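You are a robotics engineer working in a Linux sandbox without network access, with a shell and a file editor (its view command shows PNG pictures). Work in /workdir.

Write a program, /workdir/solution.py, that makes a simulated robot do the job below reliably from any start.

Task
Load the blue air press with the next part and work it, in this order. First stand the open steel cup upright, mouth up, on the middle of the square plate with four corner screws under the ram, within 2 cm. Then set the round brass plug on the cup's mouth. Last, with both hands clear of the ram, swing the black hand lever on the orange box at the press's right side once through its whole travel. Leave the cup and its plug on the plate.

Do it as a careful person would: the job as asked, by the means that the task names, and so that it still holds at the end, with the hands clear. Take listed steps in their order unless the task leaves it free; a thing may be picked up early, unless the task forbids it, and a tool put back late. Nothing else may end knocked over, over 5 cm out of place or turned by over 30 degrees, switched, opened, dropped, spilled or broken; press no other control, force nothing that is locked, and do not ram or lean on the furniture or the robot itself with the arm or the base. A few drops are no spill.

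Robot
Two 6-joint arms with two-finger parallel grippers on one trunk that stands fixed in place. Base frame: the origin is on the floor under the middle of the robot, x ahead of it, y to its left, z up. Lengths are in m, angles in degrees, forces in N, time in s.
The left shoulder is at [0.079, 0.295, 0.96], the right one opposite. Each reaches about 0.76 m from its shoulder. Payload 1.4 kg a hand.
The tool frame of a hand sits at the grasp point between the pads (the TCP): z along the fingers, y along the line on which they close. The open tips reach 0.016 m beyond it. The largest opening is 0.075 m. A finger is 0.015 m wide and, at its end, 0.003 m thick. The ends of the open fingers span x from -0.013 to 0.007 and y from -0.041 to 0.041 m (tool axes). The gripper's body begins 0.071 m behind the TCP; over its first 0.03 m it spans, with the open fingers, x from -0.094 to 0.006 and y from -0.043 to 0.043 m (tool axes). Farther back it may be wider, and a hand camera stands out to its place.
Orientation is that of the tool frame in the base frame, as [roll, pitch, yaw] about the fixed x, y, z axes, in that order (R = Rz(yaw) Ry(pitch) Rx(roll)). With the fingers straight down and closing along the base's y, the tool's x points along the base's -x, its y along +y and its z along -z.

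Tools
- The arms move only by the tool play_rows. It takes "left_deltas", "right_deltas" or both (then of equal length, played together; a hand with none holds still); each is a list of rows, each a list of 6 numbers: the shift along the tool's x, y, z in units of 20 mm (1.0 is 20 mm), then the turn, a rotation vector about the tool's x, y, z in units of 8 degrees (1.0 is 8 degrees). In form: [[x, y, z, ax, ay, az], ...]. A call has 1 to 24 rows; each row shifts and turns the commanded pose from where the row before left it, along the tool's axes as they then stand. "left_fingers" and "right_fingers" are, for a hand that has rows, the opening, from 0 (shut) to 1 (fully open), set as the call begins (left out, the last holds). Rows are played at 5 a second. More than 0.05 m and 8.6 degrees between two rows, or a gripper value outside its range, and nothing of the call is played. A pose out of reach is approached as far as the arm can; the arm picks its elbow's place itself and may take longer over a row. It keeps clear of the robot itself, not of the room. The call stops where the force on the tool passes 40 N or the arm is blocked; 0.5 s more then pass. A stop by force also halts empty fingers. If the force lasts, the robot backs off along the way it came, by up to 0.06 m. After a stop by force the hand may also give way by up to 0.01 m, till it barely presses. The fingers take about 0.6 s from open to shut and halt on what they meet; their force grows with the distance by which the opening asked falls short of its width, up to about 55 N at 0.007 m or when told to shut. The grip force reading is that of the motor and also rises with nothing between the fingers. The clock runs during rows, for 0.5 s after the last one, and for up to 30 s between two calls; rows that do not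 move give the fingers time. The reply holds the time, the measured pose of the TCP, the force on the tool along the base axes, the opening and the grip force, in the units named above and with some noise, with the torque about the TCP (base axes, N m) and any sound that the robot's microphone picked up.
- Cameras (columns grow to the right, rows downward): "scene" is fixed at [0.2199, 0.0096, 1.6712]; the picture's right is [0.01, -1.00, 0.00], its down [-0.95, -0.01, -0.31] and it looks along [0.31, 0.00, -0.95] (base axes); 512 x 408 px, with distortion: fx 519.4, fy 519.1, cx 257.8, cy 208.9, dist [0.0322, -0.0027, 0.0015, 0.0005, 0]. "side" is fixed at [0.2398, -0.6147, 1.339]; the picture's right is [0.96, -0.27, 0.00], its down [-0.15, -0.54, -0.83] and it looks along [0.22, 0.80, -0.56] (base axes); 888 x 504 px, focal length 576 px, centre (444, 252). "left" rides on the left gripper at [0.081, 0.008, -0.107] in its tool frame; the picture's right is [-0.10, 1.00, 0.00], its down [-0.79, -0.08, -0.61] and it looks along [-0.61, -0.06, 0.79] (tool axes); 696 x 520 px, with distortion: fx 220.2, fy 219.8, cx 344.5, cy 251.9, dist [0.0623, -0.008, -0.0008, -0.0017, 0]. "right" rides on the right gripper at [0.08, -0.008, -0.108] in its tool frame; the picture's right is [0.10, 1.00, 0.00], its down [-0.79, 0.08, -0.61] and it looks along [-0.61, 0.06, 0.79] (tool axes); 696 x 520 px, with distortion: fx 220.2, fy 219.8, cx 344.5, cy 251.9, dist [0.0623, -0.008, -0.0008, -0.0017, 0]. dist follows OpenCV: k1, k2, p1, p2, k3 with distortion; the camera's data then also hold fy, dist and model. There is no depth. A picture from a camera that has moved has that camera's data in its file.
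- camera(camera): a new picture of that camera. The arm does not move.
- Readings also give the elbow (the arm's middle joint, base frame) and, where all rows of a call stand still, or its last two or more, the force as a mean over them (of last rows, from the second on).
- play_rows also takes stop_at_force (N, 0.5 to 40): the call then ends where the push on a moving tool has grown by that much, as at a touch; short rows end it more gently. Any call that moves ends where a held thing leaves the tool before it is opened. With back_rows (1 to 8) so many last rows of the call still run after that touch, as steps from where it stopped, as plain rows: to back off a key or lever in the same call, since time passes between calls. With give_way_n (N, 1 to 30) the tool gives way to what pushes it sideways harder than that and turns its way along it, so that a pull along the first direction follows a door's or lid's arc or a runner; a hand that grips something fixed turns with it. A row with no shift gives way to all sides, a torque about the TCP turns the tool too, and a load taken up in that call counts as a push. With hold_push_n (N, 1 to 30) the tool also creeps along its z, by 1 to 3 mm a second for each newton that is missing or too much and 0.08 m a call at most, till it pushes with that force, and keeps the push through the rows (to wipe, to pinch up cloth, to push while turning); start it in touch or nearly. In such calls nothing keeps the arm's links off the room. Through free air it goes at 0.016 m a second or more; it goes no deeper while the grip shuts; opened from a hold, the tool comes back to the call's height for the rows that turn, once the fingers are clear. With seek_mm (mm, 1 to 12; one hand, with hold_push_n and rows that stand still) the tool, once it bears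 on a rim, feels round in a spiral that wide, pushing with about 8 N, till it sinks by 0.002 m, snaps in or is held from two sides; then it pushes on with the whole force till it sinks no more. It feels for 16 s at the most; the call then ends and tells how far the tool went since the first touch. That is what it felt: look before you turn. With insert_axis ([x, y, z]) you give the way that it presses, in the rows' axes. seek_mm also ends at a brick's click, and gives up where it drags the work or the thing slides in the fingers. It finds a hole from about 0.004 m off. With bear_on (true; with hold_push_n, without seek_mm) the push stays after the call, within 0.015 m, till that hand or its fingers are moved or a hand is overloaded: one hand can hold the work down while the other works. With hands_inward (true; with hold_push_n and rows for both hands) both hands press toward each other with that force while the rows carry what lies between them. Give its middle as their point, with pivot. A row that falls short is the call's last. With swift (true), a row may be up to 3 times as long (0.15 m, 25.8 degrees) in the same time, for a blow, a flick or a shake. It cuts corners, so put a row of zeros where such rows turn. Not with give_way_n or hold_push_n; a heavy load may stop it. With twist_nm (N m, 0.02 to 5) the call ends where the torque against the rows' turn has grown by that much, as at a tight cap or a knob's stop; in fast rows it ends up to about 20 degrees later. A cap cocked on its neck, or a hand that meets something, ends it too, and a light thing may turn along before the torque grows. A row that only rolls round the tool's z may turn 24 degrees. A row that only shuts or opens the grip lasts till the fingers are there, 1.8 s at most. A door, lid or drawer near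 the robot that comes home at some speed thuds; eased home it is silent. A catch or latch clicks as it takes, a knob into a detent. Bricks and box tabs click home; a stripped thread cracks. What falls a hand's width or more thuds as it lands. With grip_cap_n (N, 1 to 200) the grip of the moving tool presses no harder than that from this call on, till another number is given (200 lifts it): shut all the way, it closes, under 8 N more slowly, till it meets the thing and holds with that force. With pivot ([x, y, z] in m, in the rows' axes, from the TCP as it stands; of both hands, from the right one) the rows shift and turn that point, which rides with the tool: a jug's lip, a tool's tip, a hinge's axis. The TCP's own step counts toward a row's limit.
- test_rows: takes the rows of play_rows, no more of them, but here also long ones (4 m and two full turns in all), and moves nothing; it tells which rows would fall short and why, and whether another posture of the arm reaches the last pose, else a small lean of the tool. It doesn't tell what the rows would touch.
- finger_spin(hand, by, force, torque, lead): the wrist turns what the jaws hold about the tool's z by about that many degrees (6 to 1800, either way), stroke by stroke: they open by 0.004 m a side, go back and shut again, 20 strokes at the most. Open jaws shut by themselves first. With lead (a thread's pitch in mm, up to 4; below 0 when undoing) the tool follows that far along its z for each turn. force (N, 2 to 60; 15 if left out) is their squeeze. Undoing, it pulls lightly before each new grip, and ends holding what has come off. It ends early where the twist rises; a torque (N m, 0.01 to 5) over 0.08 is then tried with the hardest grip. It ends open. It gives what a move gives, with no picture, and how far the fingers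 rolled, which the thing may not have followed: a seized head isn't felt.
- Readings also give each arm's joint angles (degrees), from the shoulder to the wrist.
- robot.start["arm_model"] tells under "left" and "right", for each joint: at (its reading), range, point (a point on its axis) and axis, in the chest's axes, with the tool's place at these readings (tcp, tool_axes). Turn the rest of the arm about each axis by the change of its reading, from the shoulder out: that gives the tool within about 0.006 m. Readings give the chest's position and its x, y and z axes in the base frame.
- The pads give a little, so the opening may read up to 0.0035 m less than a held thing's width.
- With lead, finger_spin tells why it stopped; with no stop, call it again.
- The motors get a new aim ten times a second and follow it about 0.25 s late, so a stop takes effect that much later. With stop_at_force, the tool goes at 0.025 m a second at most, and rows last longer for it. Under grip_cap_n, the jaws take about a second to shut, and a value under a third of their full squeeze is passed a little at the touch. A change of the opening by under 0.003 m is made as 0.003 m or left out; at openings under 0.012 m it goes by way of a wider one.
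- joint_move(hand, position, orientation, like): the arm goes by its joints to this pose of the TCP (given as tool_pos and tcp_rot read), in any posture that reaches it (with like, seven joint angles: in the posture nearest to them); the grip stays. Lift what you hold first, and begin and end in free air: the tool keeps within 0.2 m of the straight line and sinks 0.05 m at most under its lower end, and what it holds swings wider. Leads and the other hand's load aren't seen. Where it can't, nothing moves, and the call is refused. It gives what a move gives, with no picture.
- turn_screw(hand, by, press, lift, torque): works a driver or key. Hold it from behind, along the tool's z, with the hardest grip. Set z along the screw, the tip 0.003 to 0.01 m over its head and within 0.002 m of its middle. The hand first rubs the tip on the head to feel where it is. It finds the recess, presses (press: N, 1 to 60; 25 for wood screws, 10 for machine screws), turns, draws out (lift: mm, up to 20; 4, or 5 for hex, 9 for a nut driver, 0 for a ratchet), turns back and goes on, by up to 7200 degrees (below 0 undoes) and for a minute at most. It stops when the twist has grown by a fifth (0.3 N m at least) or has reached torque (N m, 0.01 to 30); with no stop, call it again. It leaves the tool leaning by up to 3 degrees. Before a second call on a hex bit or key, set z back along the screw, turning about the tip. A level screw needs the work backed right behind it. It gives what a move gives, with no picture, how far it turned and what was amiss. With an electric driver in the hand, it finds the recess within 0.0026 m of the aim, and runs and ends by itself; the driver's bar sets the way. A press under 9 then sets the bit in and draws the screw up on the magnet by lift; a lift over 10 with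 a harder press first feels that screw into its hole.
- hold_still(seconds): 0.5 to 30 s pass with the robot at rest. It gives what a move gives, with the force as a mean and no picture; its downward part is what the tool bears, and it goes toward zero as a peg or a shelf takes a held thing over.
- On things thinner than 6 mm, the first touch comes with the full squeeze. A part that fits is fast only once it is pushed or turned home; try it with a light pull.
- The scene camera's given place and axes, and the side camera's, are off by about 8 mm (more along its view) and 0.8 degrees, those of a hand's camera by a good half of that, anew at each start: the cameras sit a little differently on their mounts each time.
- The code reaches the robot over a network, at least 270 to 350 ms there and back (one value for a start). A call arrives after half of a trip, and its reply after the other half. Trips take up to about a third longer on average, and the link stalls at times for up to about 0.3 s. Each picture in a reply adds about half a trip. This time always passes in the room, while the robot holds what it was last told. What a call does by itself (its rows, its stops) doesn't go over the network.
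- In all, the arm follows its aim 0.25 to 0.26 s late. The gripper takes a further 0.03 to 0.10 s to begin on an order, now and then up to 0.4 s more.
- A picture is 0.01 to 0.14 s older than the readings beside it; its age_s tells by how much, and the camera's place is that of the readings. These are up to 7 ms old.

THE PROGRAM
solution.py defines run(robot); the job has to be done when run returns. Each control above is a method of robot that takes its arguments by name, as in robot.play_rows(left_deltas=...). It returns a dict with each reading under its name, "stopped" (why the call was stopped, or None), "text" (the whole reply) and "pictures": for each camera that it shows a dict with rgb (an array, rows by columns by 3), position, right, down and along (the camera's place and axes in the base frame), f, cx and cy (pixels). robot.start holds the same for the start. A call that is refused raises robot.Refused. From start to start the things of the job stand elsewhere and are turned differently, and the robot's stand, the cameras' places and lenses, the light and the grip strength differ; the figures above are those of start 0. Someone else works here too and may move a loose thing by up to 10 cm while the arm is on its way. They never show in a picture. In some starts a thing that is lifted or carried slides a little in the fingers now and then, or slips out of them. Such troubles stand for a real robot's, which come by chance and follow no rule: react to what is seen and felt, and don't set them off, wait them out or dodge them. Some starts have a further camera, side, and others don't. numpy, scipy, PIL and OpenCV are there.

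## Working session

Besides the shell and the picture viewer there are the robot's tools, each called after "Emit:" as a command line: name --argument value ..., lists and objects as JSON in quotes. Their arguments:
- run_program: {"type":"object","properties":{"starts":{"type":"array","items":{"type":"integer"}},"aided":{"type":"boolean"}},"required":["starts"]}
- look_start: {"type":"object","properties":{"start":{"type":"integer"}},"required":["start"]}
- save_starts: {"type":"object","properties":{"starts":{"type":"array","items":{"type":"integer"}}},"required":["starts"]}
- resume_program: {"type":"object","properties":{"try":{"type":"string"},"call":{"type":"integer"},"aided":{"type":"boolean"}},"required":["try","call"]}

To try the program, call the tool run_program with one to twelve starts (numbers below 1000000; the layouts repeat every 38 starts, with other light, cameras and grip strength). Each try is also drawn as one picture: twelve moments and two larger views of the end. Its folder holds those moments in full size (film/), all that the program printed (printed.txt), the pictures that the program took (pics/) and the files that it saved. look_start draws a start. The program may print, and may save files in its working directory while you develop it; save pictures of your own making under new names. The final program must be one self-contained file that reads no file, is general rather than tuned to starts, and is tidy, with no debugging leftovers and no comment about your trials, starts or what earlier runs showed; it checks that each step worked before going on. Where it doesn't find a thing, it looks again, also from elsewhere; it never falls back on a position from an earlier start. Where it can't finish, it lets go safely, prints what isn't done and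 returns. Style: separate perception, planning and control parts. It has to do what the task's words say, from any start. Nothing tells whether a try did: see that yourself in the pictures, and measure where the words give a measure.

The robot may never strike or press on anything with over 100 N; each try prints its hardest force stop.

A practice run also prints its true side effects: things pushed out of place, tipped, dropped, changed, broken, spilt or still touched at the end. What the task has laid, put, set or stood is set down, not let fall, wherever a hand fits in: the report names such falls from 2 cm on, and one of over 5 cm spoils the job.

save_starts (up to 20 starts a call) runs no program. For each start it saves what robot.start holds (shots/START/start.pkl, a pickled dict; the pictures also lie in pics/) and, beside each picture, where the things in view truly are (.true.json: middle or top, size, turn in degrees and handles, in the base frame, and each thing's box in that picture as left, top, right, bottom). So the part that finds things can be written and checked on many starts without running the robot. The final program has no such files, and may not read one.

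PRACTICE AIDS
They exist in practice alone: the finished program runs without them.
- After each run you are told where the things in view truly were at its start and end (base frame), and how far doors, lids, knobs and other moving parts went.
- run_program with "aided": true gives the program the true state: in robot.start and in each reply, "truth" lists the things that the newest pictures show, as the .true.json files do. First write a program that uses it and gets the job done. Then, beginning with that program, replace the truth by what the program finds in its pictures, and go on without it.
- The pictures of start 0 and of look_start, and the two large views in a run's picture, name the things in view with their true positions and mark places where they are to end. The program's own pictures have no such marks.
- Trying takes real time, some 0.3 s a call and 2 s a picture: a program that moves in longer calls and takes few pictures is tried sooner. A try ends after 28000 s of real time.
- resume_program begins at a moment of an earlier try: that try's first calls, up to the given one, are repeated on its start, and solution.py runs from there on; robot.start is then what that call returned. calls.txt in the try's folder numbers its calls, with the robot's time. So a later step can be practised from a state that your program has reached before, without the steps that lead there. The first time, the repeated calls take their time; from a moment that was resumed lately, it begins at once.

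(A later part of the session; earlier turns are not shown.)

```bash
cd /workdir && grep -E "^(9[5-9]|10[0-4]) " runs/015_start3/trace.txt | cut -c1-140; echo; grep -E "^(4[0-9]|5[0-9]) " runs/015_start7/trace.txt | cut -c1-140; echo; grep -E "^(3[3-9]|4[0-9]) " runs/015_start21/trace.txt | cut -c1-140; echo;  grep -E "^([5-9]|1[0-9]|2[0-9]|3[0-8]) " runs/015_start15/trace.txt | cut -c1-140; grep -h hue runs/015*/trace.txt | awk '{print $4}' | sort -n | uniq -c | tr '\n' ' '
```

```text
95 t222.7 l at [ 27.3 153.7 812.3] tilt 31.3 F [-7.8  0.9  0.5] gap 74.9 0.0 
96 t224.1 l at [ 29.4 152.9 811.6] tilt 31.5 F [-8.9  0.9  0.1] gap 74.9 0.1 
97    look l at [ 29.9 152.9 811.7] shift [11.7  7.5 -9.5] twist [ 3.8 -2.   1.8] sh 0.09
97        plug [ 57.  146.3 735.4] lean 20.3 sh 0.00 err [ 47.8 -11.1 -45.3] true tilt 0
97 SETBACK the plug was not where it had been
98 t227.9 l at [ 29.5 152.9 811.6] tilt 31.5 F [-6.7  0.9  0.3] gap 74.9 0.0 
99 t231.4 l at [-16.5 161.1 879.5] tilt 30.9 F [ 8.8 -1.6 -0.1] gap 74.9 0.0 
100 t235.4 l at [-228.9  180.8 1038.3] tilt 38.7 F [ 3.5 -1.   2.6] gap 74.9 0.0 
101    look l at [-228.2  180.6 1038.3] shift [11.7  7.5 -9.5] twist [ 3.8 -2.   1.8] sh 0.25
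101        cup [ 68.4  26.3 731.3] lean 20.3 sh 0.93 err [ 68.1  22.9 -63.8] true tilt 0
102 t242.0 l at [ -2.   52.  867.8] tilt 32.5 F [-10.6   4.1  -0.7] gap 74.9 0.0 
103    look l at [ -1.3  51.8 868. ] shift [11.7  7.5 -9.5] twist [ 3.8 -2.   1.8] sh 0.19
103        cup [105.4  23.  702.3] lean 20.3 sh 0.00 err [ 96.1  83.6 -92.8] true tilt 0
103 SETBACK the cup was not where it had been
104 t245.7 l at [ -1.9  51.8 867.9] tilt 32.5 F [-6.7  2.5 -0.8] gap 74.9 0.1 

40    look l at [ -0.8  93.8 912.6] shift [-6.6 -7.8 -0.5] twist [ 2.9 -0.1 -4.1] sh 0.66
40        plug [  0.8  93.1 879.1] lean 0.8 sh 0.58 err [-0.3 -0.1  0.1] true tilt 1
40 hue [0.32, 0.37, 0.46]
41 t97.3 l at [ -0.6   0.2 927.3] tilt 36.3 F [-9.   4.7 -6.5] gap 60.5 55.0 
42 t99.0 l at [ -1.6  -0.2 920.2] tilt 36.3 F [ 1.  -0.1 -2.3] gap 60.5 54.8 
43 t100.4 l at [ -1.2   0.5 913.9] tilt 36.3 F [ 2.2 -0.8 -2.2] gap 60.5 54.8 
44    look l at [ -1.3   1.8 912.4] shift [-7.1 -6.3 -1.9] twist [ 2.6 -1.2 -4.1] sh 0.68
44        plug [  1.5  -0.2 879.1] lean 3.1 sh 0.66 err [ 0.   1.1 -0.9] true tilt 2
44 hue [0.35, 0.42, 0.48]
44        cup [ -2.9   1.5 793.6] lean 0.5 sh 0.55 err [-0.   0.7  0.5] true tilt 0
45 t103.1 l at [ -5.1   3.2 894.4] tilt 34.0 F [-10.    5.3  -5.7] gap 60.5 54.3 
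46    look l at [ -4.6   3.  894.4] shift [-6.8 -6.7 -2. ] twist [ 2.4 -1.2 -4.3] sh 0.64
46        plug [ -3.5   1.7 860.8] lean 0.1 sh 0.60 err [-0.5  0.7 -1.2] true tilt 1
46 hue [0.36, 0.44, 0.49]
46        cup [ -2.8   1.3 793.3] lean 0.5 sh 0.65 err [0.  0.6 0.2] true tilt 0
47 t107.7 l at [ -3.6   2.4 886.3] tilt 34.0 F [-0.5  0.3  3. ] gap 60.5 54.8 
48    look l at [ -3.1   2.4 887.6] shift [-6.4 -6.7 -0.6] twist [ 2.2 -1.4 -4.3] sh 0.63
48        plug [ -1.6   1.  854. ] lean 0.4 sh 0.68 err [-0.7  1.  -1. ] true tilt 1
48 hue [0.39, 0.44, 0.49]
49 t110.5 l at [ -2.9   2.8 887.6] tilt 34.2 F [-3.7  1.6  0.6] gap 74.9 0.0 
50 t113.9 l at [-43.3  23.4 957.2] tilt 33.8 F [ 5.4 -2.5  0.4] gap 74.9 0.1 
51 t118.0 l at [-230.9  180.4 1037.6] tilt 42.6 F [ 2.  -1.5  2. ] gap 74.9 0.0 
52    look l at [-230.4  179.  1042. ] shift [-6.6 -7.8  3.9] twist [ 3.3 -0.9 -4. ] sh 0.80
52        cup [ -0.5  -0.3 794.2] lean 0.3 sh 0.63 err [ 2.4 -1.2  1.1] true tilt 0
52        plug [ -1.3  -0.1 854.5] lean 1.4 sh 0.63 err [ 2.4 -2.   1.5] true tilt 11
52 hue [0.45, 0.53, 0.55]
53 t123.7 l at [-43.4  23.3 932.1] tilt 35.2 F [-5.7  2.9 -1.6] gap 74.9 0.2 
54    look l at [-42.1  23.8 929.3] shift [-5.7 -7.3  1.1] twist [ 2.9 -1.1 -4. ] sh 0.67
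54        plug [  1.9  -2.2 850.1] lean 10.2 sh 0.49 err [ 5.  -2.5 -3.1] true tilt 11
54 hue [0.48, 0.53, 0.56]
54        cup [ -2.8   1.  794.8] lean 0.2 sh 0.71 err [0.1 0.  1.7] true tilt 0
55 t126.5 l at [-29.9  15.8 958.4] tilt 35.8 F [-7.   3.9 -1.7] gap 74.9 0.1 
56    look l at [-28.9  16.1 958. ] shift [-4.9 -7.2  0.5] twist [ 2.8 -1.  -4. ] sh 0.67
56        plug [ -0.8  -0.1 850.4] lean 8.2 sh 0.69 err [ 2.  -1.1 -2.7] true tilt 11
56 hue [0.56, 0.58, 0.6]
57 t129.4 l at [-12.9   5.4 910.2] tilt 35.7 F [0.  0.2 2.2] gap 74.9 0.1 
58    look l at [-13.6   6.2 909.4] shift [-5.8 -6.3 -0.2] twist [ 2.5 -1.3 -4.1] sh 0.67
58        plug [  0.   -0.5 850.6] lean 10.8 sh 0.51 err [ 3.1 -0.7 -2.6] true tilt 11
58 hue [0.49, 0.53, 0.56]
59 t132.1 l at [ -4.8   3.4 877.5] tilt 36.0 F [ 0.7 -0.6  2.5] gap 74.9 0.0 

33 t86.1 l at [ -1.4   7.3 919.8] tilt 34.7 F [-8.1  5.1 -6.3] gap 60.5 52.4 
34 t87.7 l at [ -2.6   6.7 910.5] tilt 34.4 F [ 1.1  0.2 -2.6] gap 60.5 52.3 
35 t89.1 l at [ -2.5   5.2 907.1] tilt 34.7 F [ 0.4  0.6 -2.6] gap 60.5 52.0 
36    look l at [ -1.5   5.7 906.5] shift [-2.4 17.8 -1.7] twist [ 5.4 -3.2 -4.1] sh 0.65
36        plug [  2.9   2.5 879.9] lean 3.3 sh 0.69 err [-0.6  0.9 -1.1] true tilt 2
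36 hue [0.22, 0.3, 0.4]
36        cup [ -2.4   6.  793.5] lean 0.5 sh 0.59 err [0.4 0.2 0.4] true tilt 0
37 t91.8 l at [ -6.    8.  889.8] tilt 33.4 F [-1.8  1.1 -4. ] gap 60.5 51.9 
38    look l at [ -5.4   8.1 890. ] shift [-2.2 17.8 -1.7] twist [ 5.1 -3.3 -4.4] sh 0.66
38        plug [ -2.2   5.9 863.3] lean 0.6 sh 0.61 err [-0.3  1.  -0.7] true tilt 1
38 hue [0.16, 0.32, 0.4]
38        cup [ -2.3   6.1 793.1] lean 0.4 sh 0.69 err [0.5 0.3 0. ] true tilt 0
39 t96.6 l at [ -5.    7.8 878.9] tilt 33.6 F [-3.8  2.1  1.1] gap 60.5 52.6 
40    look l at [ -4.3   7.3 880.6] shift [-2.1 17.3  0.1] twist [ 4.9 -3.4 -4.4] sh 0.63
40        plug [ -0.7   4.9 853.8] lean 0.8 sh 0.70 err [ 0.1  1.  -1.2] true tilt 0
40 hue [0.18, 0.31, 0.41]
41 t99.4 l at [ -4.9   7.2 880.2] tilt 33.7 F [-2.6  1.6  0.6] gap 74.5 0.1 
42 t102.8 l at [-47.6  31.5 946.9] tilt 32.7 F [ 4.4 -1.9  0.1] gap 74.5 0.0 
43 t106.9 l at [-230.3  176.7 1038.1] tilt 42.5 F [ 3.1 -1.5  2.8] gap 74.5 0.1 
44    look l at [-230.4  178.1 1041.9] shift [-2.8 18.8  3.8] twist [ 6.1 -2.7 -3.9] sh 0.81
44        cup [ -0.9   5.4 794.8] lean 0.1 sh 0.65 err [ 2.  -0.5  1.7] true tilt 0
44        plug [ -1.4   5.4 855.7] lean 3.4 sh 0.58 err [1.7 0.  2.7] true tilt 12
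44 hue [0.4, 0.48, 0.53]
45 t112.5 l at [-41.7  31.1 932.4] tilt 35.4 F [-6.5  4.1 -1.5] gap 74.5 0.1 
46    look l at [-40.9  28.4 931.2] shift [-2.5 16.4  2.7] twist [ 5.8 -3.4 -4. ] sh 0.68
46        plug [  0.5   2.9 852.4] lean 11.7 sh 0.54 err [ 1.6 -2.  -0.8] true tilt 12
46 hue [0.46, 0.56, 0.59]
46        cup [ -2.7   5.5 795.6] lean 0.3 sh 0.69 err [ 0.2 -0.6  2.5] true tilt 0
47 t115.3 l at [-32.8  21.2 960.8] tilt 36.1 F [-6.6  4.3 -2.1] gap 74.5 0.1 
48    look l at [-30.7  21.8 959.2] shift [-1.1 17.2  0.8] twist [ 5.5 -3.  -4.1] sh 0.71
48        plug [  1.8   3.  850.2] lean 12.0 sh 0.72 err [ 2.8 -1.8 -3. ] true tilt 12
48 hue [0.57, 0.6, 0.63]
49 t118.4 l at [-12.9  10.7 908.9] tilt 35.7 F [-2.9  2.1  0.5] gap 74.5 0.0 

5    look l at [-251.3  190.  1035.1] shift [-18.8   8.    8.9] twist [ 1.9 -2.  -2.5] sh 0.77
5        cup [-108.7  199.3  780.4] lean 0.3 sh 0.85 err [1.1 0.1 2.3] true tilt 0
6 t20.0 l at [-174.5  207.9  920.6] tilt 50.7 F [-1.4 -0.5  2.2] gap 74.9 0.0 
7    look l at [-175.3  205.9  920.1] shift [-20.    6.1   8.8] twist [ 2.  -1.6 -2.6] sh 0.71
7        cup [-109.1  199.1  780.8] lean 0.2 sh 0.78 err [1.  0.1 2.7] true tilt 0
8 t22.9 l at [-153.7  207.1  863.8] tilt 50.1 F [-2.2 -0.3  2.3] gap 74.9 0.0 
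9    look l at [-154.4  206.6  864. ] shift [-21.4   5.4   9.2] twist [ 2.1 -1.4 -2.4] sh 0.75
9        cup [-110.3  198.9  781.8] lean 0.6 sh 0.80 err [-0.  -0.2  3.7] true tilt 0
10 t25.5 l at [-140.2  203.7  833.1] tilt 49.2 F [-4.5  0.8  1.4] gap 74.9 0.1 
11 t26.9 l at [-131.   202.   838.6] tilt 50.3 F [-4.6  0.3  1.2] gap 74.9 0.0 
12 t28.4 l at [-133.3  203.4  836.5] tilt 50.0 F [ 2.5 -0.9  0.7] gap 74.9 0.1 
13    look l at [-133.8  203.3  834.9] shift [-21.7   4.9   8.9] twist [ 2.1 -1.3 -2.4] sh 0.73
13        cup [-110.8  199.   782.4] lean 0.1 sh 0.67 err [-0.9 -0.1  4.3] true tilt 0
14 t30.9 l at [-112.6  199.3  827.5] tilt 50.3 F [-5.1  0.6  1.9] gap 74.9 0.1 
15    look l at [-111.8  199.2  826.3] shift [-21.3   4.8   7.9] twist [ 2.1 -1.7 -2.5] sh 0.65
15        cup [-106.5  197.9  779.7] lean 0.3 sh 0.45 err [ 3.4 -0.9  1.6] true tilt 0
16 t33.2 l at [-107.6  197.8  822.5] tilt 50.6 F [-5.4  0.9  1.3] gap 74.9 0.1 
17    look l at [-106.9  198.2  822.1] shift [-20.9   5.2   7.9] twist [ 2.1 -1.7 -2.5] sh 0.65
17        cup [-106.9  198.8  779.9] lean 0.1 sh 0.50 err [ 3.2 -0.3  1.8] true tilt 0
18 t36.1 l at [-106.7  198.6  822.6] tilt 50.3 F [-3.5  0.5  1.2] gap 68.3 57.3 
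19 t40.5 l at [-108.8  199.3  855.8] tilt 49.4 F [ -0.5  -0.7 -15.1] gap 68.3 57.1 
20    look l at [-109.7  199.4  851.6] shift [-22.1   5.7   4.7] twist [ 2.3 -1.2 -2.6] sh 0.66
20        cup [-110.2  199.8  809.9] lean 0.7 sh 0.48 err [3.6 1.1 2.8] true tilt 1
21 t57.4 l at [ -4.4   2.3 837.9] tilt 48.0 F [-0.7  0.9 -0.6] gap 68.3 56.3 
22 t59.2 l at [ -1.9   1.  842.5] tilt 48.7 F [-5.5  3.2 -0.4] gap 74.9 0.1 
23 t62.6 l at [-42.4  21.1 921.1] tilt 49.6 F [ 6.8 -2.9 -0.4] gap 74.9 0.1 
24 t66.9 l at [-227.9  178.5 1036.8] tilt 43.1 F [ 3.5 -2.   1.6] gap 74.9 0.1 
25    look l at [-224.8  179.2 1040. ] shift [-19.3   6.4   8.1] twist [ 1.9 -2.1 -2.7] sh 0.77
25        cup [ -6.2  -0.2 794. ] lean 0.0 sh 0.83 err [ 2.8 -2.2  0.9] true tilt 0
25        plug [ -7.1  -2.6 850.6] lean 6.5 sh 0.35 err [ -25.9 -175.8   70.5] true tilt 0
25 hue [-0.04, -0.02, 0.01]
25        plug [ 21.  173.3 779. ] lean 0.0 sh 0.68 err [ 1.   0.3 -1. ] true tilt 0
25 hue [0.54, 0.58, 0.64]
26 t73.0 l at [-18.9 179.4 889. ] tilt 46.5 F [-7.8  1.2  0.3] gap 74.9 0.1 
27    look l at [-20.6 175.7 887.2] shift [-21.5   2.5   6.7] twist [ 2.1 -1.8 -2.6] sh 0.68
27        plug [ 19.5 173.9 780.3] lean 0.2 sh 0.74 err [-0.6  0.9  0.3] true tilt 0
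27 hue [0.52, 0.56, 0.61]
28 t75.8 l at [  7.4 176.6 838.3] tilt 46.2 F [-8.3  1.3  1.2] gap 74.9 0.2 
29    look l at [  4.4 176.1 836.9] shift [-24.9   2.    5.5] twist [ 2.  -1.8 -2.1] sh 0.65
29        plug [ 16.3 173.7 779.9] lean 0.5 sh 0.76 err [-3.8  0.7 -0.1] true tilt 0
29 hue [0.46, 0.49, 0.54]
30 t78.2 l at [ 12.1 174.2 806.5] tilt 46.1 F [-10.9   2.    1.7] gap 74.9 0.0 
31    look l at [ 17.3 174.2 805.5] shift [-20.    2.2   5.1] twist [ 2.1 -1.7 -2.7] sh 0.73
31        plug [ 20.6 173.3 780. ] lean 0.8 sh 0.69 err [0.5 0.3 0. ] true tilt 0
31 hue [0.18, 0.27, 0.31]
32 t81.1 l at [ 17.7 174.2 806.8] tilt 45.8 F [-7.1  1.2  1.2] gap 60.5 56.8 
33 t84.3 l at [ 15.  173.2 830.4] tilt 44.7 F [-8.2  2.  -6.7] gap 60.5 57.0 
34    look l at [ 10.1 175.  828. ] shift [-25.2   2.9   3. ] twist [ 2.1 -1.4 -2.1] sh 0.50
34        plug [ 11.7 174.6 801.9] lean 0.7 sh 0.69 err [-4.2  0.6  0.9] true tilt 2
34 hue [0.18, 0.25, 0.31]
35 t87.1 l at [ 10.1 175.1 828.8] tilt 44.4 F [-0.6 -0.1 -6.9] gap 60.5 56.8 
36 t93.0 l at [  9.1 176.5 807.1] tilt 42.9 F [ 2.9 -1.  -1.5] gap 60.5 56.8 
36 SETBACK the plug was not where it had been
37 t95.0 l at [ 14.9 175.5 811.1] tilt 44.6 F [-0.3 -0.2 -1. ] gap 74.5 0.1 
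38 t98.5 l at [-25.3 181.7 897.2] tilt 46.6 F [ 7.5 -1.4 -0.7] gap 74.5 0.0 
      1 -0.04,       8 -0.03,       4 -0.02,       1 -0.01,       1 0.0,       1 0.2,       1 0.22,       1 0.23,       4 0.25,       1 0.26,       3 0.27,       1 0.3,       1 0.31,       1 0.32,       2 0.34,       2 0.37,       3 0.38,       1 0.39,       2 0.4,       2 0.41,       4 0.42,       1 0.43,       5 0.44,       3 0.45,       9 0.47,       4 0.48,       4 0.49,       3 0.5,       2 0.52,       7 0.53,       2 0.54,       3 0.55,       7 0.56,       4 0.57,      13 0.58,       4 0.59,       3 0.6,       1 0.62, 
```

```bash
cd /workdir && ls && cat mk.sh && cat p0_head.py p1_fit.py p2_see.py
```

```text
ba.py
base_x.py
body.py
core.py
crop.py
dev.py
dv.py
final.py
g2.py
gba.py
grip.json
kin.py
lst.py
mk.sh
mont.py
old
p0_head.py
p1_fit.py
p2_see.py
p3_parts.py
p4_plan.py
p5_hand.py
p6_job.py
p9_dev.py
pics
pm.py
press.json
rp.py
runs
shots
show.py
sol.py
solution.py
st.py
start0
t1.py
t2.py
t3.py
t4.py
t5.py
t6.py
t7.py
t8.py
tl.py
v
x_base.py
xs.py
xs2.py
cat p0_head.py p1_fit.py p2_see.py p3_parts.py p4_plan.py p5_hand.py p6_job.py > body.py
cat body.py p9_dev.py > sol.py
grep -v '  # dev$' body.py > final.py
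"""Loads the air press with the steel cup and the brass plug, then swings its hand lever.

Perception fits wire models of the gripper, the press and the parts to the edges in the pictures.
Planning chooses hand poses in the press's own frame, whose origin is on the floor under the middle of the
plate, with x into the press, y to its left and z up. Control drives the soft arms to those poses and
checks each step by sight and touch. Lengths are in metres, angles in degrees unless they are rotation vectors.
"""
import copy

import cv2
import numpy as np
from scipy.optimize import least_squares
from scipy.spatial.transform import Rotation

# ---------------------------------------------------------------------------------------------------------------
# Shapes
# ---------------------------------------------------------------------------------------------------------------
UP = np.array([0.0, 0.0, 1.0])
TABLE_Z, PLATE_Z = 0.78, 0.795

# The press as boxes: x, y and z range, whether it is painted blue, whether its edges are fitted.
PRESS = {
    "ledge": ((-0.170, -0.081), (-0.210, 0.250), (0.758, TABLE_Z), True, True),
    "table": ((-0.081, 0.600), (-0.210, 0.240), (0.742, TABLE_Z), False, True),
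    "plate": ((-0.085, 0.1095), (-0.1097, 0.1097), (TABLE_Z, PLATE_Z), False, True),
    "left column": ((0.141, 0.600), (0.206, 0.230), (TABLE_Z, 1.300), True, True),
    "right column": ((0.141, 0.600), (-0.199, -0.175), (TABLE_Z, 1.300), True, True),
    "valve box": ((-0.057, 0.039), (-0.260, -0.200), (0.634, 0.723), False, True),
    "cabinet": ((-0.130, 0.600), (-0.195, 0.220), (0.100, 0.755), True, False),
    "head": ((-0.110, 0.600), (-0.230, 0.270), (1.300, 1.420), True, False),
    "back wall": ((0.360, 0.600), (-0.175, 0.206), (TABLE_Z, 1.300), False, False),
}
BOXES = np.array([part[:3] for part in PRESS.values()])
PAINTED = np.array([part[3] for part in PRESS.values()] + [False])
PLATE = np.array(PRESS["plate"][:2])
SCREWS = [(i * 0.0703, j * 0.0952, 0.7968) for i in (-1, 1) for j in (-1, 1)]
SCREW_RADIUS = 0.007

# How surfaces differ from their surroundings, as weights on the logarithms of red, green and blue.
PLAIN, BLUE, BRASS, BRIGHT = np.zeros(3), np.array([-1.0, 0, 1]), np.array([0.7, 0, -0.7]), np.full(3, 0.25)

# Half sections of the round things: radius and height of each corner in mm, and the face that begins there.
CUP_SECTION = [(0, 0, "wall"), (35, 0, "wall"), (35, 60, "rim"), (30.3, 63.8, "rim"), (26, 60, "bore"), (26, 8, "bore"),
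               (0, 8, "wall")]
PLUG_SECTION = [(0, 0, "stub"), (22, 0, "stub"), (26.2, 2, "stub"), (26.2, 10, "stub"), (31.3, 10, "head"),
                (31.3, 22, "top"), (0, 22, "top")]
LEVER_SECTION = [(0, 15, "rod"), (5, 15, "rod"), (5, 92, "grip"), (10, 92, "grip"), (13, 95, "grip"), (13, 144, "grip"),
                 (8, 149, "cap"), (0, 149, "cap")]
FACES = {"wall": PLAIN, "rim": BRIGHT, "bore": -BRIGHT, "stub": BRASS - 0.3 * BRIGHT, "head": BRASS, "top": 0.6 * BRASS,
         "rod": PLAIN, "grip": PLAIN, "cap": PLAIN}
SEAT_HEIGHT = 0.058  # of the plug's foot above the cup's, as it lies in the mouth before it is pressed

LEVER_PIVOT = np.array([-0.010, -0.275, 0.690])
LEVER_LENGTH, LEVER_TRAVEL = 0.120, 25.0

# Edges of the open left gripper in its tool frame, in mm. The right one is its mirror image.
FULL_GAP = 0.075
FINGER_EDGES = (
    [[(6.5, -40.0, 14.0), (9.1, -42.7, -15.6), (8.9, -54.3, -42.1), (11.0, -59.5, -63.0)],
     [(11.1, -58.0, -63.7), (11.1, -39.6, -63.6), (-8.7, -39.4, -63.8)],
     [(8.4, -58.0, -63.8), (-34.8, -58.3, -63.6)],
     [(4.5, -37.3, 15.5), (-5.5, -36.3, 11.6), (-41.6, -37.1, -35.0)]],
    [[(6.5, 39.5, 14.5), (10.0, 42.5, -16.4), (9.2, 57.7, -51.2), (9.2, 57.9, -68.2)],
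     [(11.4, 30.0, -70.4), (11.4, 55.3, -70.4)],
     [(7.1, 58.9, -70.2), (-30.9, 59.3, -69.9)],
     [(3.2, 36.7, 16.8), (-11.5, 36.9, 10.1), (-35.0, 37.1, -27.5)]])
FINGER_TIP = np.array([(6.5, 0, 14.5), (4.0, 0, 16.0)]) / 1000
BODY_EDGES = [
    [(11.0, -20.3, -81.0), (11.0, 21.3, -81.0)],
    [(4.6, -33.7, -73.3), (5.1, -33.4, -80.8)], [(4.5, -32.5, -81.0), (4.5, -24.4, -81.0)],
    [(3.9, 40.6, -73.9), (3.8, 40.0, -81.0)], [(4.4, 24.3, -81.0), (4.3, 39.0, -80.9)],
    [(-21.5, -22.0, -86.0), (-14.8, -15.7, -86.0), (-10.5, -6.9, -86.0), (-9.7, 3.2, -86.0),
     (-13.0, 13.3, -86.0), (-19.8, 21.2, -85.9), (-28.2, 25.7, -85.9)]]
BODY_BULK = [[(x, y, z) for x in (11, -60) for y in (-36, 42) for z in (-64, -86)],
             [(x, y, z) for x in (-12, -40) for y in (-26, 32) for z in (-86, -150)]]


def unit(v):
    return v / (np.linalg.norm(v, axis=-1, keepdims=True) + 1e-12)


def turn(rotation_vector):
    return Rotation.from_rotvec(rotation_vector).as_matrix()


def pitched(degrees):
    return turn([0, np.radians(degrees), 0])


def rotation_vector(matrix):
    return Rotation.from_matrix(matrix).as_rotvec()


class Pose:
    """A frame: its origin, and its axes as the columns of R."""

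    def __init__(self, position=(0, 0, 0), R=np.eye(3)):
        self.position, self.R = np.array(position, float), R

    def __matmul__(self, other):
        return Pose(self.carry(other.position), self.R @ other.R)

    def carry(self, points):
        return points @ self.R.T + self.position

    def inverse(self):
        return Pose(-self.position @ self.R, self.R.T)

    def shifted(self, shift):
        return Pose(self.position + shift, self.R)

    def toward(self, other, part):
        swing = rotation_vector(other.R @ self.R.T)
        return Pose(self.position + part * (other.position - self.position), turn(part * swing) @ self.R)

    def distance(self, other):
        """The length and the angle between the two."""
        return np.linalg.norm(other.position - self.position), np.degrees(np.linalg.norm(rotation_vector(other.R @ self.R.T)))

    def lean(self):
        """The angle between its z axis and the vertical."""
        return np.degrees(np.arccos(np.clip(self.R[2, 2], -1, 1)))


# ---------------------------------------------------------------------------------------------------------------
# Perception: pictures and edge fitting
# ---------------------------------------------------------------------------------------------------------------
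class View:
    """A picture with its lens and the camera's pose (axes: right, down, along) in some frame."""

    def __init__(self, picture):
        self.rgb = np.asarray(picture["rgb"], np.float32)
        self.log = np.log(cv2.GaussianBlur(self.rgb, (0, 0), 0.7) + 12)
        self.hidden = np.zeros(self.rgb.shape[:2], np.uint8)
        self.focal = np.array([picture["f"], picture.get("fy", picture["f"])])
        self.centre = np.array([picture["cx"], picture["cy"]])
        self.distortion = np.array(picture.get("dist", np.zeros(5)), float)
        axes = Rotation.from_matrix([picture["right"], picture["down"], picture["along"]]).as_matrix().T
        self.camera = Pose(picture["position"], axes)

    def at(self, camera):
        view = copy.copy(self)
        view.camera = camera
        return view

    def in_frame(self, frame):
        return self.at(frame.inverse() @ self.camera)

    def nudged(self, step, pivot):
        """With the camera shifted by step[:3] and turned by step[3:], both in the frame pivot."""
        return self.at(pivot @ Pose(step[:3], turn(step[3:])) @ pivot.inverse() @ self.camera)

    def local(self, points):
        return (points - self.camera.position) @ self.camera.R

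    def pixels(self, local):
        flat = local[..., :2] / np.maximum(local[..., 2:], 1e-4)
        x, y = np.clip(flat[..., 0], -3, 3), np.clip(flat[..., 1], -3, 3)
        k1, k2, p1, p2, k3 = self.distortion
        r2 = np.minimum(x * x + y * y, 5.0)
        radial = 1 + r2 * (k1 + r2 * (k2 + r2 * k3))
        skew = np.stack([2 * p1 * x * y + p2 * (r2 + 2 * x * x), 2 * p2 * x * y + p1 * (r2 + 2 * y * y)], -1)
        return (flat * radial[..., None] + skew) * self.focal + self.centre

    def project(self, points):
        return self.pixels(self.local(points))

    def normals(self, points, tangents):
        along = unit(self.project(points + 1e-4 * tangents) - self.project(points))
        return np.stack([-along[..., 1], along[..., 0]], -1)

    def across(self, points, tangents):
        """The shifts that move these edge points by about a pixel along their normals."""
        rays = points - self.camera.position
        return unit(np.cross(rays, tangents)) * np.linalg.norm(rays, axis=1, keepdims=True) / self.focal[0]

    def shows(self, uv):
        """Whether these pixels are in the picture and not covered."""
        size = np.array(self.hidden.shape[::-1])
        at = np.clip(uv, 0, size - 1).astype(int)
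        return ((uv > 3) & (uv < size - 4)).all(-1) & (self.hidden[at[..., 1], at[..., 0]] == 0)

    def covered_by(self, bodies, margin=2):
        """The same view, with the convex hulls of these point sets marked as covered."""
        view = copy.copy(self)
        view.hidden = self.hidden.copy()
        for points in bodies:
            points = points[self.local(points)[:, 2] > 0.01]
            if len(points) > 2:
                hull = cv2.convexHull(np.clip(self.project(points), -2000, 3000).round().astype(np.int32))
                cv2.fillConvexPoly(view.hidden, hull, 1)
                cv2.polylines(view.hidden, [hull], True, 1, 2 * margin + 1)
        return view


class Outline:
    """Points on a model's edges. tints tells how the colour changes along each point's normal (zero: any way)."""

    def __init__(self, points, tangents, tints=None):
        self.points, self.tangents = points, tangents
        self.tints = np.zeros((len(points), 3)) if tints is None else tints

    @staticmethod
    def along(polylines, step):
        starts, spans = (np.concatenate(parts) for parts in zip(*[(line[:-1], np.diff(line, axis=0)) for line in polylines]))
        counts = np.maximum(1, np.round(np.linalg.norm(spans, axis=1) / step)).astype(int)
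        tangents = np.repeat(spans / counts[:, None], counts, axis=0)
        places = np.arange(counts.sum()) - np.repeat(np.cumsum(counts) - counts, counts) + 0.5
        return Outline(np.repeat(starts, counts, axis=0) + places[:, None] * tangents, tangents)

    def pick(self, keep):
        return Outline(self.points[keep], self.tangents[keep], self.tints[keep])

    def seen_in(self, view, spacing):
        """The points that the view shows, about spacing pixels apart (the tangents give their old spacing)."""
        uv = view.project(self.points)
        lengths = np.linalg.norm(view.project(self.points + self.tangents) - uv, axis=1)
        shown = view.shows(uv) & (view.local(self.points)[:, 2] > 0.03)
        marks = np.floor(np.cumsum(np.minimum(lengths, spacing) * shown) / spacing)
        return Outline(self.points, unit(self.tangents), self.tints).pick(np.diff(marks, prepend=0) > 0)


def sample(image, uv):
    """The image's values at these (fractional) pixels."""
    flat = np.clip(uv.reshape(-1, 2), -10, 5000).astype(np.float32)
    count = len(flat)
    flat = np.concatenate([flat, np.zeros((1024 - count % 1024, 2), np.float32)]).reshape(-1, 1024, 2)
    values = cv2.remap(image, flat, None, cv2.INTER_LINEAR, borderMode=cv2.BORDER_REPLICATE)
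    return values.reshape((-1,) + image.shape[2:])[:count].reshape(uv.shape[:-1] + image.shape[2:])


def contrast(view, uv, normals, tints, reach):
    """How much of an edge lies within reach pixels of uv: 0 to 1, below 0 where its colours are the wrong way round."""
    step = sample(view.log, uv + reach * normals) - sample(view.log, uv - reach * normals)
    tinted = np.clip((step * tints).sum(-1) / 0.35, -0.5, 1)
    plain = 0.5 * np.minimum(np.abs(step).mean(-1) / 0.3, 1)
    return np.where(tints.any(-1), tinted, plain) * view.shows(uv)


def match(view, outline, reach):
    """The nearest strong edge across each point of the outline: its pixel, its normal and a weight."""
    uv = view.project(outline.points)
    normals = view.normals(outline.points, outline.tangents)
    along = normals[:, ::-1] * [1, -1]
    offsets = np.arange(-reach - 2, reach + 2.01, 0.5)
    grid = uv[:, None] + offsets[None, :, None] * normals[:, None]
    profile = np.mean([sample(view.rgb, grid + k * along[:, None]) for k in (-1.5, -0.5, 0.5, 1.5)], axis=0)
    slope = (profile[:, 6:-2] + profile[:, 5:-3] - profile[:, 3:-5] - profile[:, 2:-6]) / 2
    strength = np.linalg.norm(slope, axis=2) / (profile.mean(axis=(1, 2))[:, None] + 25)
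    tinge = (np.log(profile + 12) * outline.tints[:, None]).sum(2)
    gate = np.where(outline.tints.any(1)[:, None], np.clip((tinge[:, 8:] - tinge[:, :-8]) / 0.15, 0, 1), 1)
    offsets = offsets[4:-4]
    peak = np.zeros(strength.shape, bool)
    peak[:, 1:-1] = (strength[:, 1:-1] >= strength[:, :-2]) & (strength[:, 1:-1] > strength[:, 2:])
    merit = peak * gate * np.sqrt(strength) * np.exp(-0.5 * (offsets / reach) ** 2)
    best, rows = np.clip(merit.argmax(1), 1, len(offsets) - 2), np.arange(len(uv))
    before, here, after = (strength[rows, best + k] for k in (-1, 0, 1))
    shift = offsets[best] + 0.5 * np.clip(0.5 * (before - after) / (before - 2 * here + after - 1e-9), -1, 1)
    weight = np.clip((here * gate[rows, best] - 0.05) / 0.15, 0, 1) * peak[rows, best]
    return uv + shift[:, None] * normals, normals, weight


def stepped_pixels(view, pivot, points, steps):
    """The points' pixels in the view nudged by each of these steps."""
    moved = (pivot.inverse().carry(points) - steps[:, None, :3]) @ turn(steps[:, 3:])
    return view.pixels((view.camera.inverse() @ pivot).carry(moved))


def search_step(view, outline_of, pivot, spread, reaches, seed, tries=500):
    """Coarse fit of the camera's pose: rounds of random steps, each drawn around the best of the round before."""
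    random = np.random.default_rng(seed)
    mean, scatter = np.zeros(6), np.eye(6)
    for reach in reaches:
        current = view.nudged(mean * spread, pivot)
        outline = outline_of(current)
        if len(outline.points) < 10:
            break
        normals = current.normals(outline.points, outline.tangents)
        draws = random.multivariate_normal(mean, scatter, tries)
        uv = stepped_pixels(view, pivot, outline.points, draws * spread)
        scores = contrast(view, uv, normals, outline.tints, reach).mean(1) - 0.002 * (draws ** 2).sum(1)
        best = draws[np.argsort(-scores)[:tries // 25]]
        mean, scatter = best[:len(best) // 3].mean(0), 0.3 * scatter + np.cov(best.T)
    return mean * spread


def refine_step(view, outline_of, pivot, prior, reaches, step):
    """Fine fit of the camera's pose from step on, by robust least squares, held near view's by the deviations prior.

    Gives the nudged view and the share of the outline that lies on edges."""
    stiffness, share = 4 / np.square(prior), 0.0
    for reach in reaches:
        current = view.nudged(step, pivot)
        outline = outline_of(current)
        if len(outline.points) < 10:
            return current, 0.0
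        places, normals, weight = match(current, outline, reach)
        for _ in range(4):
            probes = step + 1e-5 * np.eye(7, 6, -1)
            misses = ((stepped_pixels(view, pivot, outline.points, probes) - places) * normals).sum(2)
            miss, slopes = misses[0], (misses[1:] - misses[0]) / 1e-5
            pulls = slopes * weight / (1 + (miss / max(0.7 * reach, 1.0)) ** 2) ** 2
            step = step - np.linalg.solve(pulls @ slopes.T + np.diag(stiffness), pulls @ miss + stiffness * step)
        share = float(np.mean(weight * np.exp(-0.5 * miss ** 2)))
    return view.nudged(step, pivot), share


def best_fit(fits):
    return max(fits, key=lambda fit: fit[1])


# ---------------------------------------------------------------------------------------------------------------
# Perception: the gripper and the press
# ---------------------------------------------------------------------------------------------------------------
def gripper_parts(side, gap):
    """The edges of the two fingers and of the body, and the body's bulk, in the tool frame."""
    scale = np.array([1, 1 if side == "left" else -1, 1]) / 1000
    travel = np.array([0, 1000 * (FULL_GAP - gap) / 2, 0])
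    fingers = [[(np.array(line) + way * travel) * scale for line in lines] for way, lines in zip((1, -1), FINGER_EDGES)]
    return fingers, [np.array(line) * scale for line in BODY_EDGES], [np.array(body) * scale for body in BODY_BULK]


def fit_mount(view, side, gap):
    """Where the hand's camera truly sits, from the gripper in its picture (view is in the tool frame)."""
    fingers, body, _ = gripper_parts(side, gap)
    edges = Outline.along(fingers[0] + fingers[1] + body, 0.001)

    def outline_of(current):
        return edges.seen_in(current, 5)

    spread, prior = np.array([4, 4, 4, 3, 3, 4]) / 1000, np.array([6, 6, 16, 10, 10, 10]) / 1000
    fits = []
    for start in np.outer(np.arange(-0.021, 0.025, 0.007), np.eye(6)[2]):
        step = start + search_step(view.nudged(start, view.camera), outline_of, view.camera, spread, (6, 4, 3, 2), 0)
        fits.append(refine_step(view, outline_of, view.camera, prior, (4, 2, 2), step))
    return best_fit(fits)


def without_gripper(view, side, gap):
    """The view (in the tool frame) with the gripper marked as covering what lies behind it."""
    fingers, _, bulk = gripper_parts(side, gap)
    return view.covered_by([np.concatenate(lines) for lines in fingers] + bulk, margin=1)


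def ring(radius, count):
    angles = np.linspace(0, 2 * np.pi, count + 1)
    return radius * np.stack([np.cos(angles), np.sin(angles), 0 * angles], 1)


def press_edges():
    lines = [np.array(screw) + ring(SCREW_RADIUS, 12) for screw in SCREWS]
    for *ranges, _, fitted in PRESS.values():
        corners = np.stack(np.meshgrid(*ranges, indexing="ij"), -1)
        if fitted:
            lines += [line for axis in range(3) for line in np.moveaxis(corners, axis, 2).reshape(4, 2, 3)]
    edges = Outline.along(lines, 0.003)
    return edges.pick((edges.points[:, 0] < 0.3) & (edges.points[:, 2] < 1.15))


PRESS_EDGES = press_edges()


def cast(origin, targets):
    """The press's box that each ray from origin through a target meets first (-1: none), and where (1: the target)."""
    rays = targets - origin
    rays = np.where(np.abs(rays) < 1e-9, 1e-9, rays)
    t = (BOXES - origin[:, None]) / rays[:, None, :, None]
    near, far = t.min(3).max(2), t.max(3).min(2)
    near = np.where((near < far) & (near > 0), near, np.inf)
    return np.where(np.isfinite(near.min(1)), near.argmin(1), -1), near.min(1)


def clear_of_press(eye, points, slack):
    """Whether these points can be seen from eye, if they may lie slack deep in the press."""
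    return cast(eye, points)[1] > 1 - slack / np.linalg.norm(points - eye, axis=1)


def press_outline(view, spacing=5):
    """The press's edges that this view shows, tinted toward the side on which the blue paint lies."""
    eye = view.camera.position
    outline = PRESS_EDGES.seen_in(view, spacing)
    outline = outline.pick(clear_of_press(eye, outline.points, 0.001))
    across = view.across(outline.points, outline.tangents)
    ahead, behind = (PAINTED[cast(eye, outline.points + way * across)[0]] for way in (1, -1))
    return Outline(outline.points, outline.tangents, np.outer(ahead * 1.0 - behind, BLUE))


def fit_press(view, shift, swing, rounds):
    """The camera's true pose in the press's frame, where view's is off by about shift (m) and swing (degrees)."""
    spread = np.array([shift] * 3 + [np.radians(swing)] * 3)
    reaches = np.geomspace(np.clip(view.focal[0] * (spread[3] + shift / 0.4), 4, 14), 2, 6)
    steps = [search_step(view, lambda v: press_outline(v, 9), view.camera, spread, reaches, seed) for seed in range(rounds)]
    return best_fit(refine_step(view, press_outline, view.camera, 2 * spread, (6, 4, 3, 2, 2), step)
                    for step in [np.zeros(6)] + steps)


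def level_grid(xs, ys):
    return np.stack(np.meshgrid(xs, ys, 0), -1).reshape(-1, 3)


def locate_press(view):
    """The press's frame in the base frame from a fixed camera, and the share of its edges found."""
    shifts = level_grid(np.arange(-0.05, 0.051, 0.01), np.arange(-0.05, 0.051, 0.01))
    found = []
    for yaw in np.radians(np.arange(-20, 21, 4)):
        for centre in level_grid(np.arange(0.5, 0.71, 0.1), np.arange(-0.15, 0.26, 0.1)):
            frame = Pose(centre, turn(yaw * UP))
            seen = view.in_frame(frame)
            outline = press_outline(seen, 8)
            outline = outline.pick(outline.tints.any(1))
            normals = seen.normals(outline.points, outline.tangents)
            scores = contrast(seen, seen.project(outline.points + shifts[:, None]), normals, outline.tints, 5)
            scores = scores.sum(1) / (len(normals) + 20)
            found.append((frame @ Pose(shifts[scores.argmax()]), scores.max()))
    found.sort(key=lambda entry: -entry[1])
    seen, share = best_fit(fit_press(view.in_frame(frame), 0.008, 1.0, 1) for frame, _ in found[:4])
    tipped = view.camera @ seen.camera.inverse()
    yaw = np.arctan2(tipped.R[1, 0] - tipped.R[0, 1], tipped.R[0, 0] + tipped.R[1, 1])
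    ray = tipped.carry(PLATE_Z * UP) - view.camera.position
    middle = view.camera.position + ray * (PLATE_Z - view.camera.position[2]) / ray[2]
    return Pose(middle * [1, 1, 0], turn(yaw * UP)), share
```

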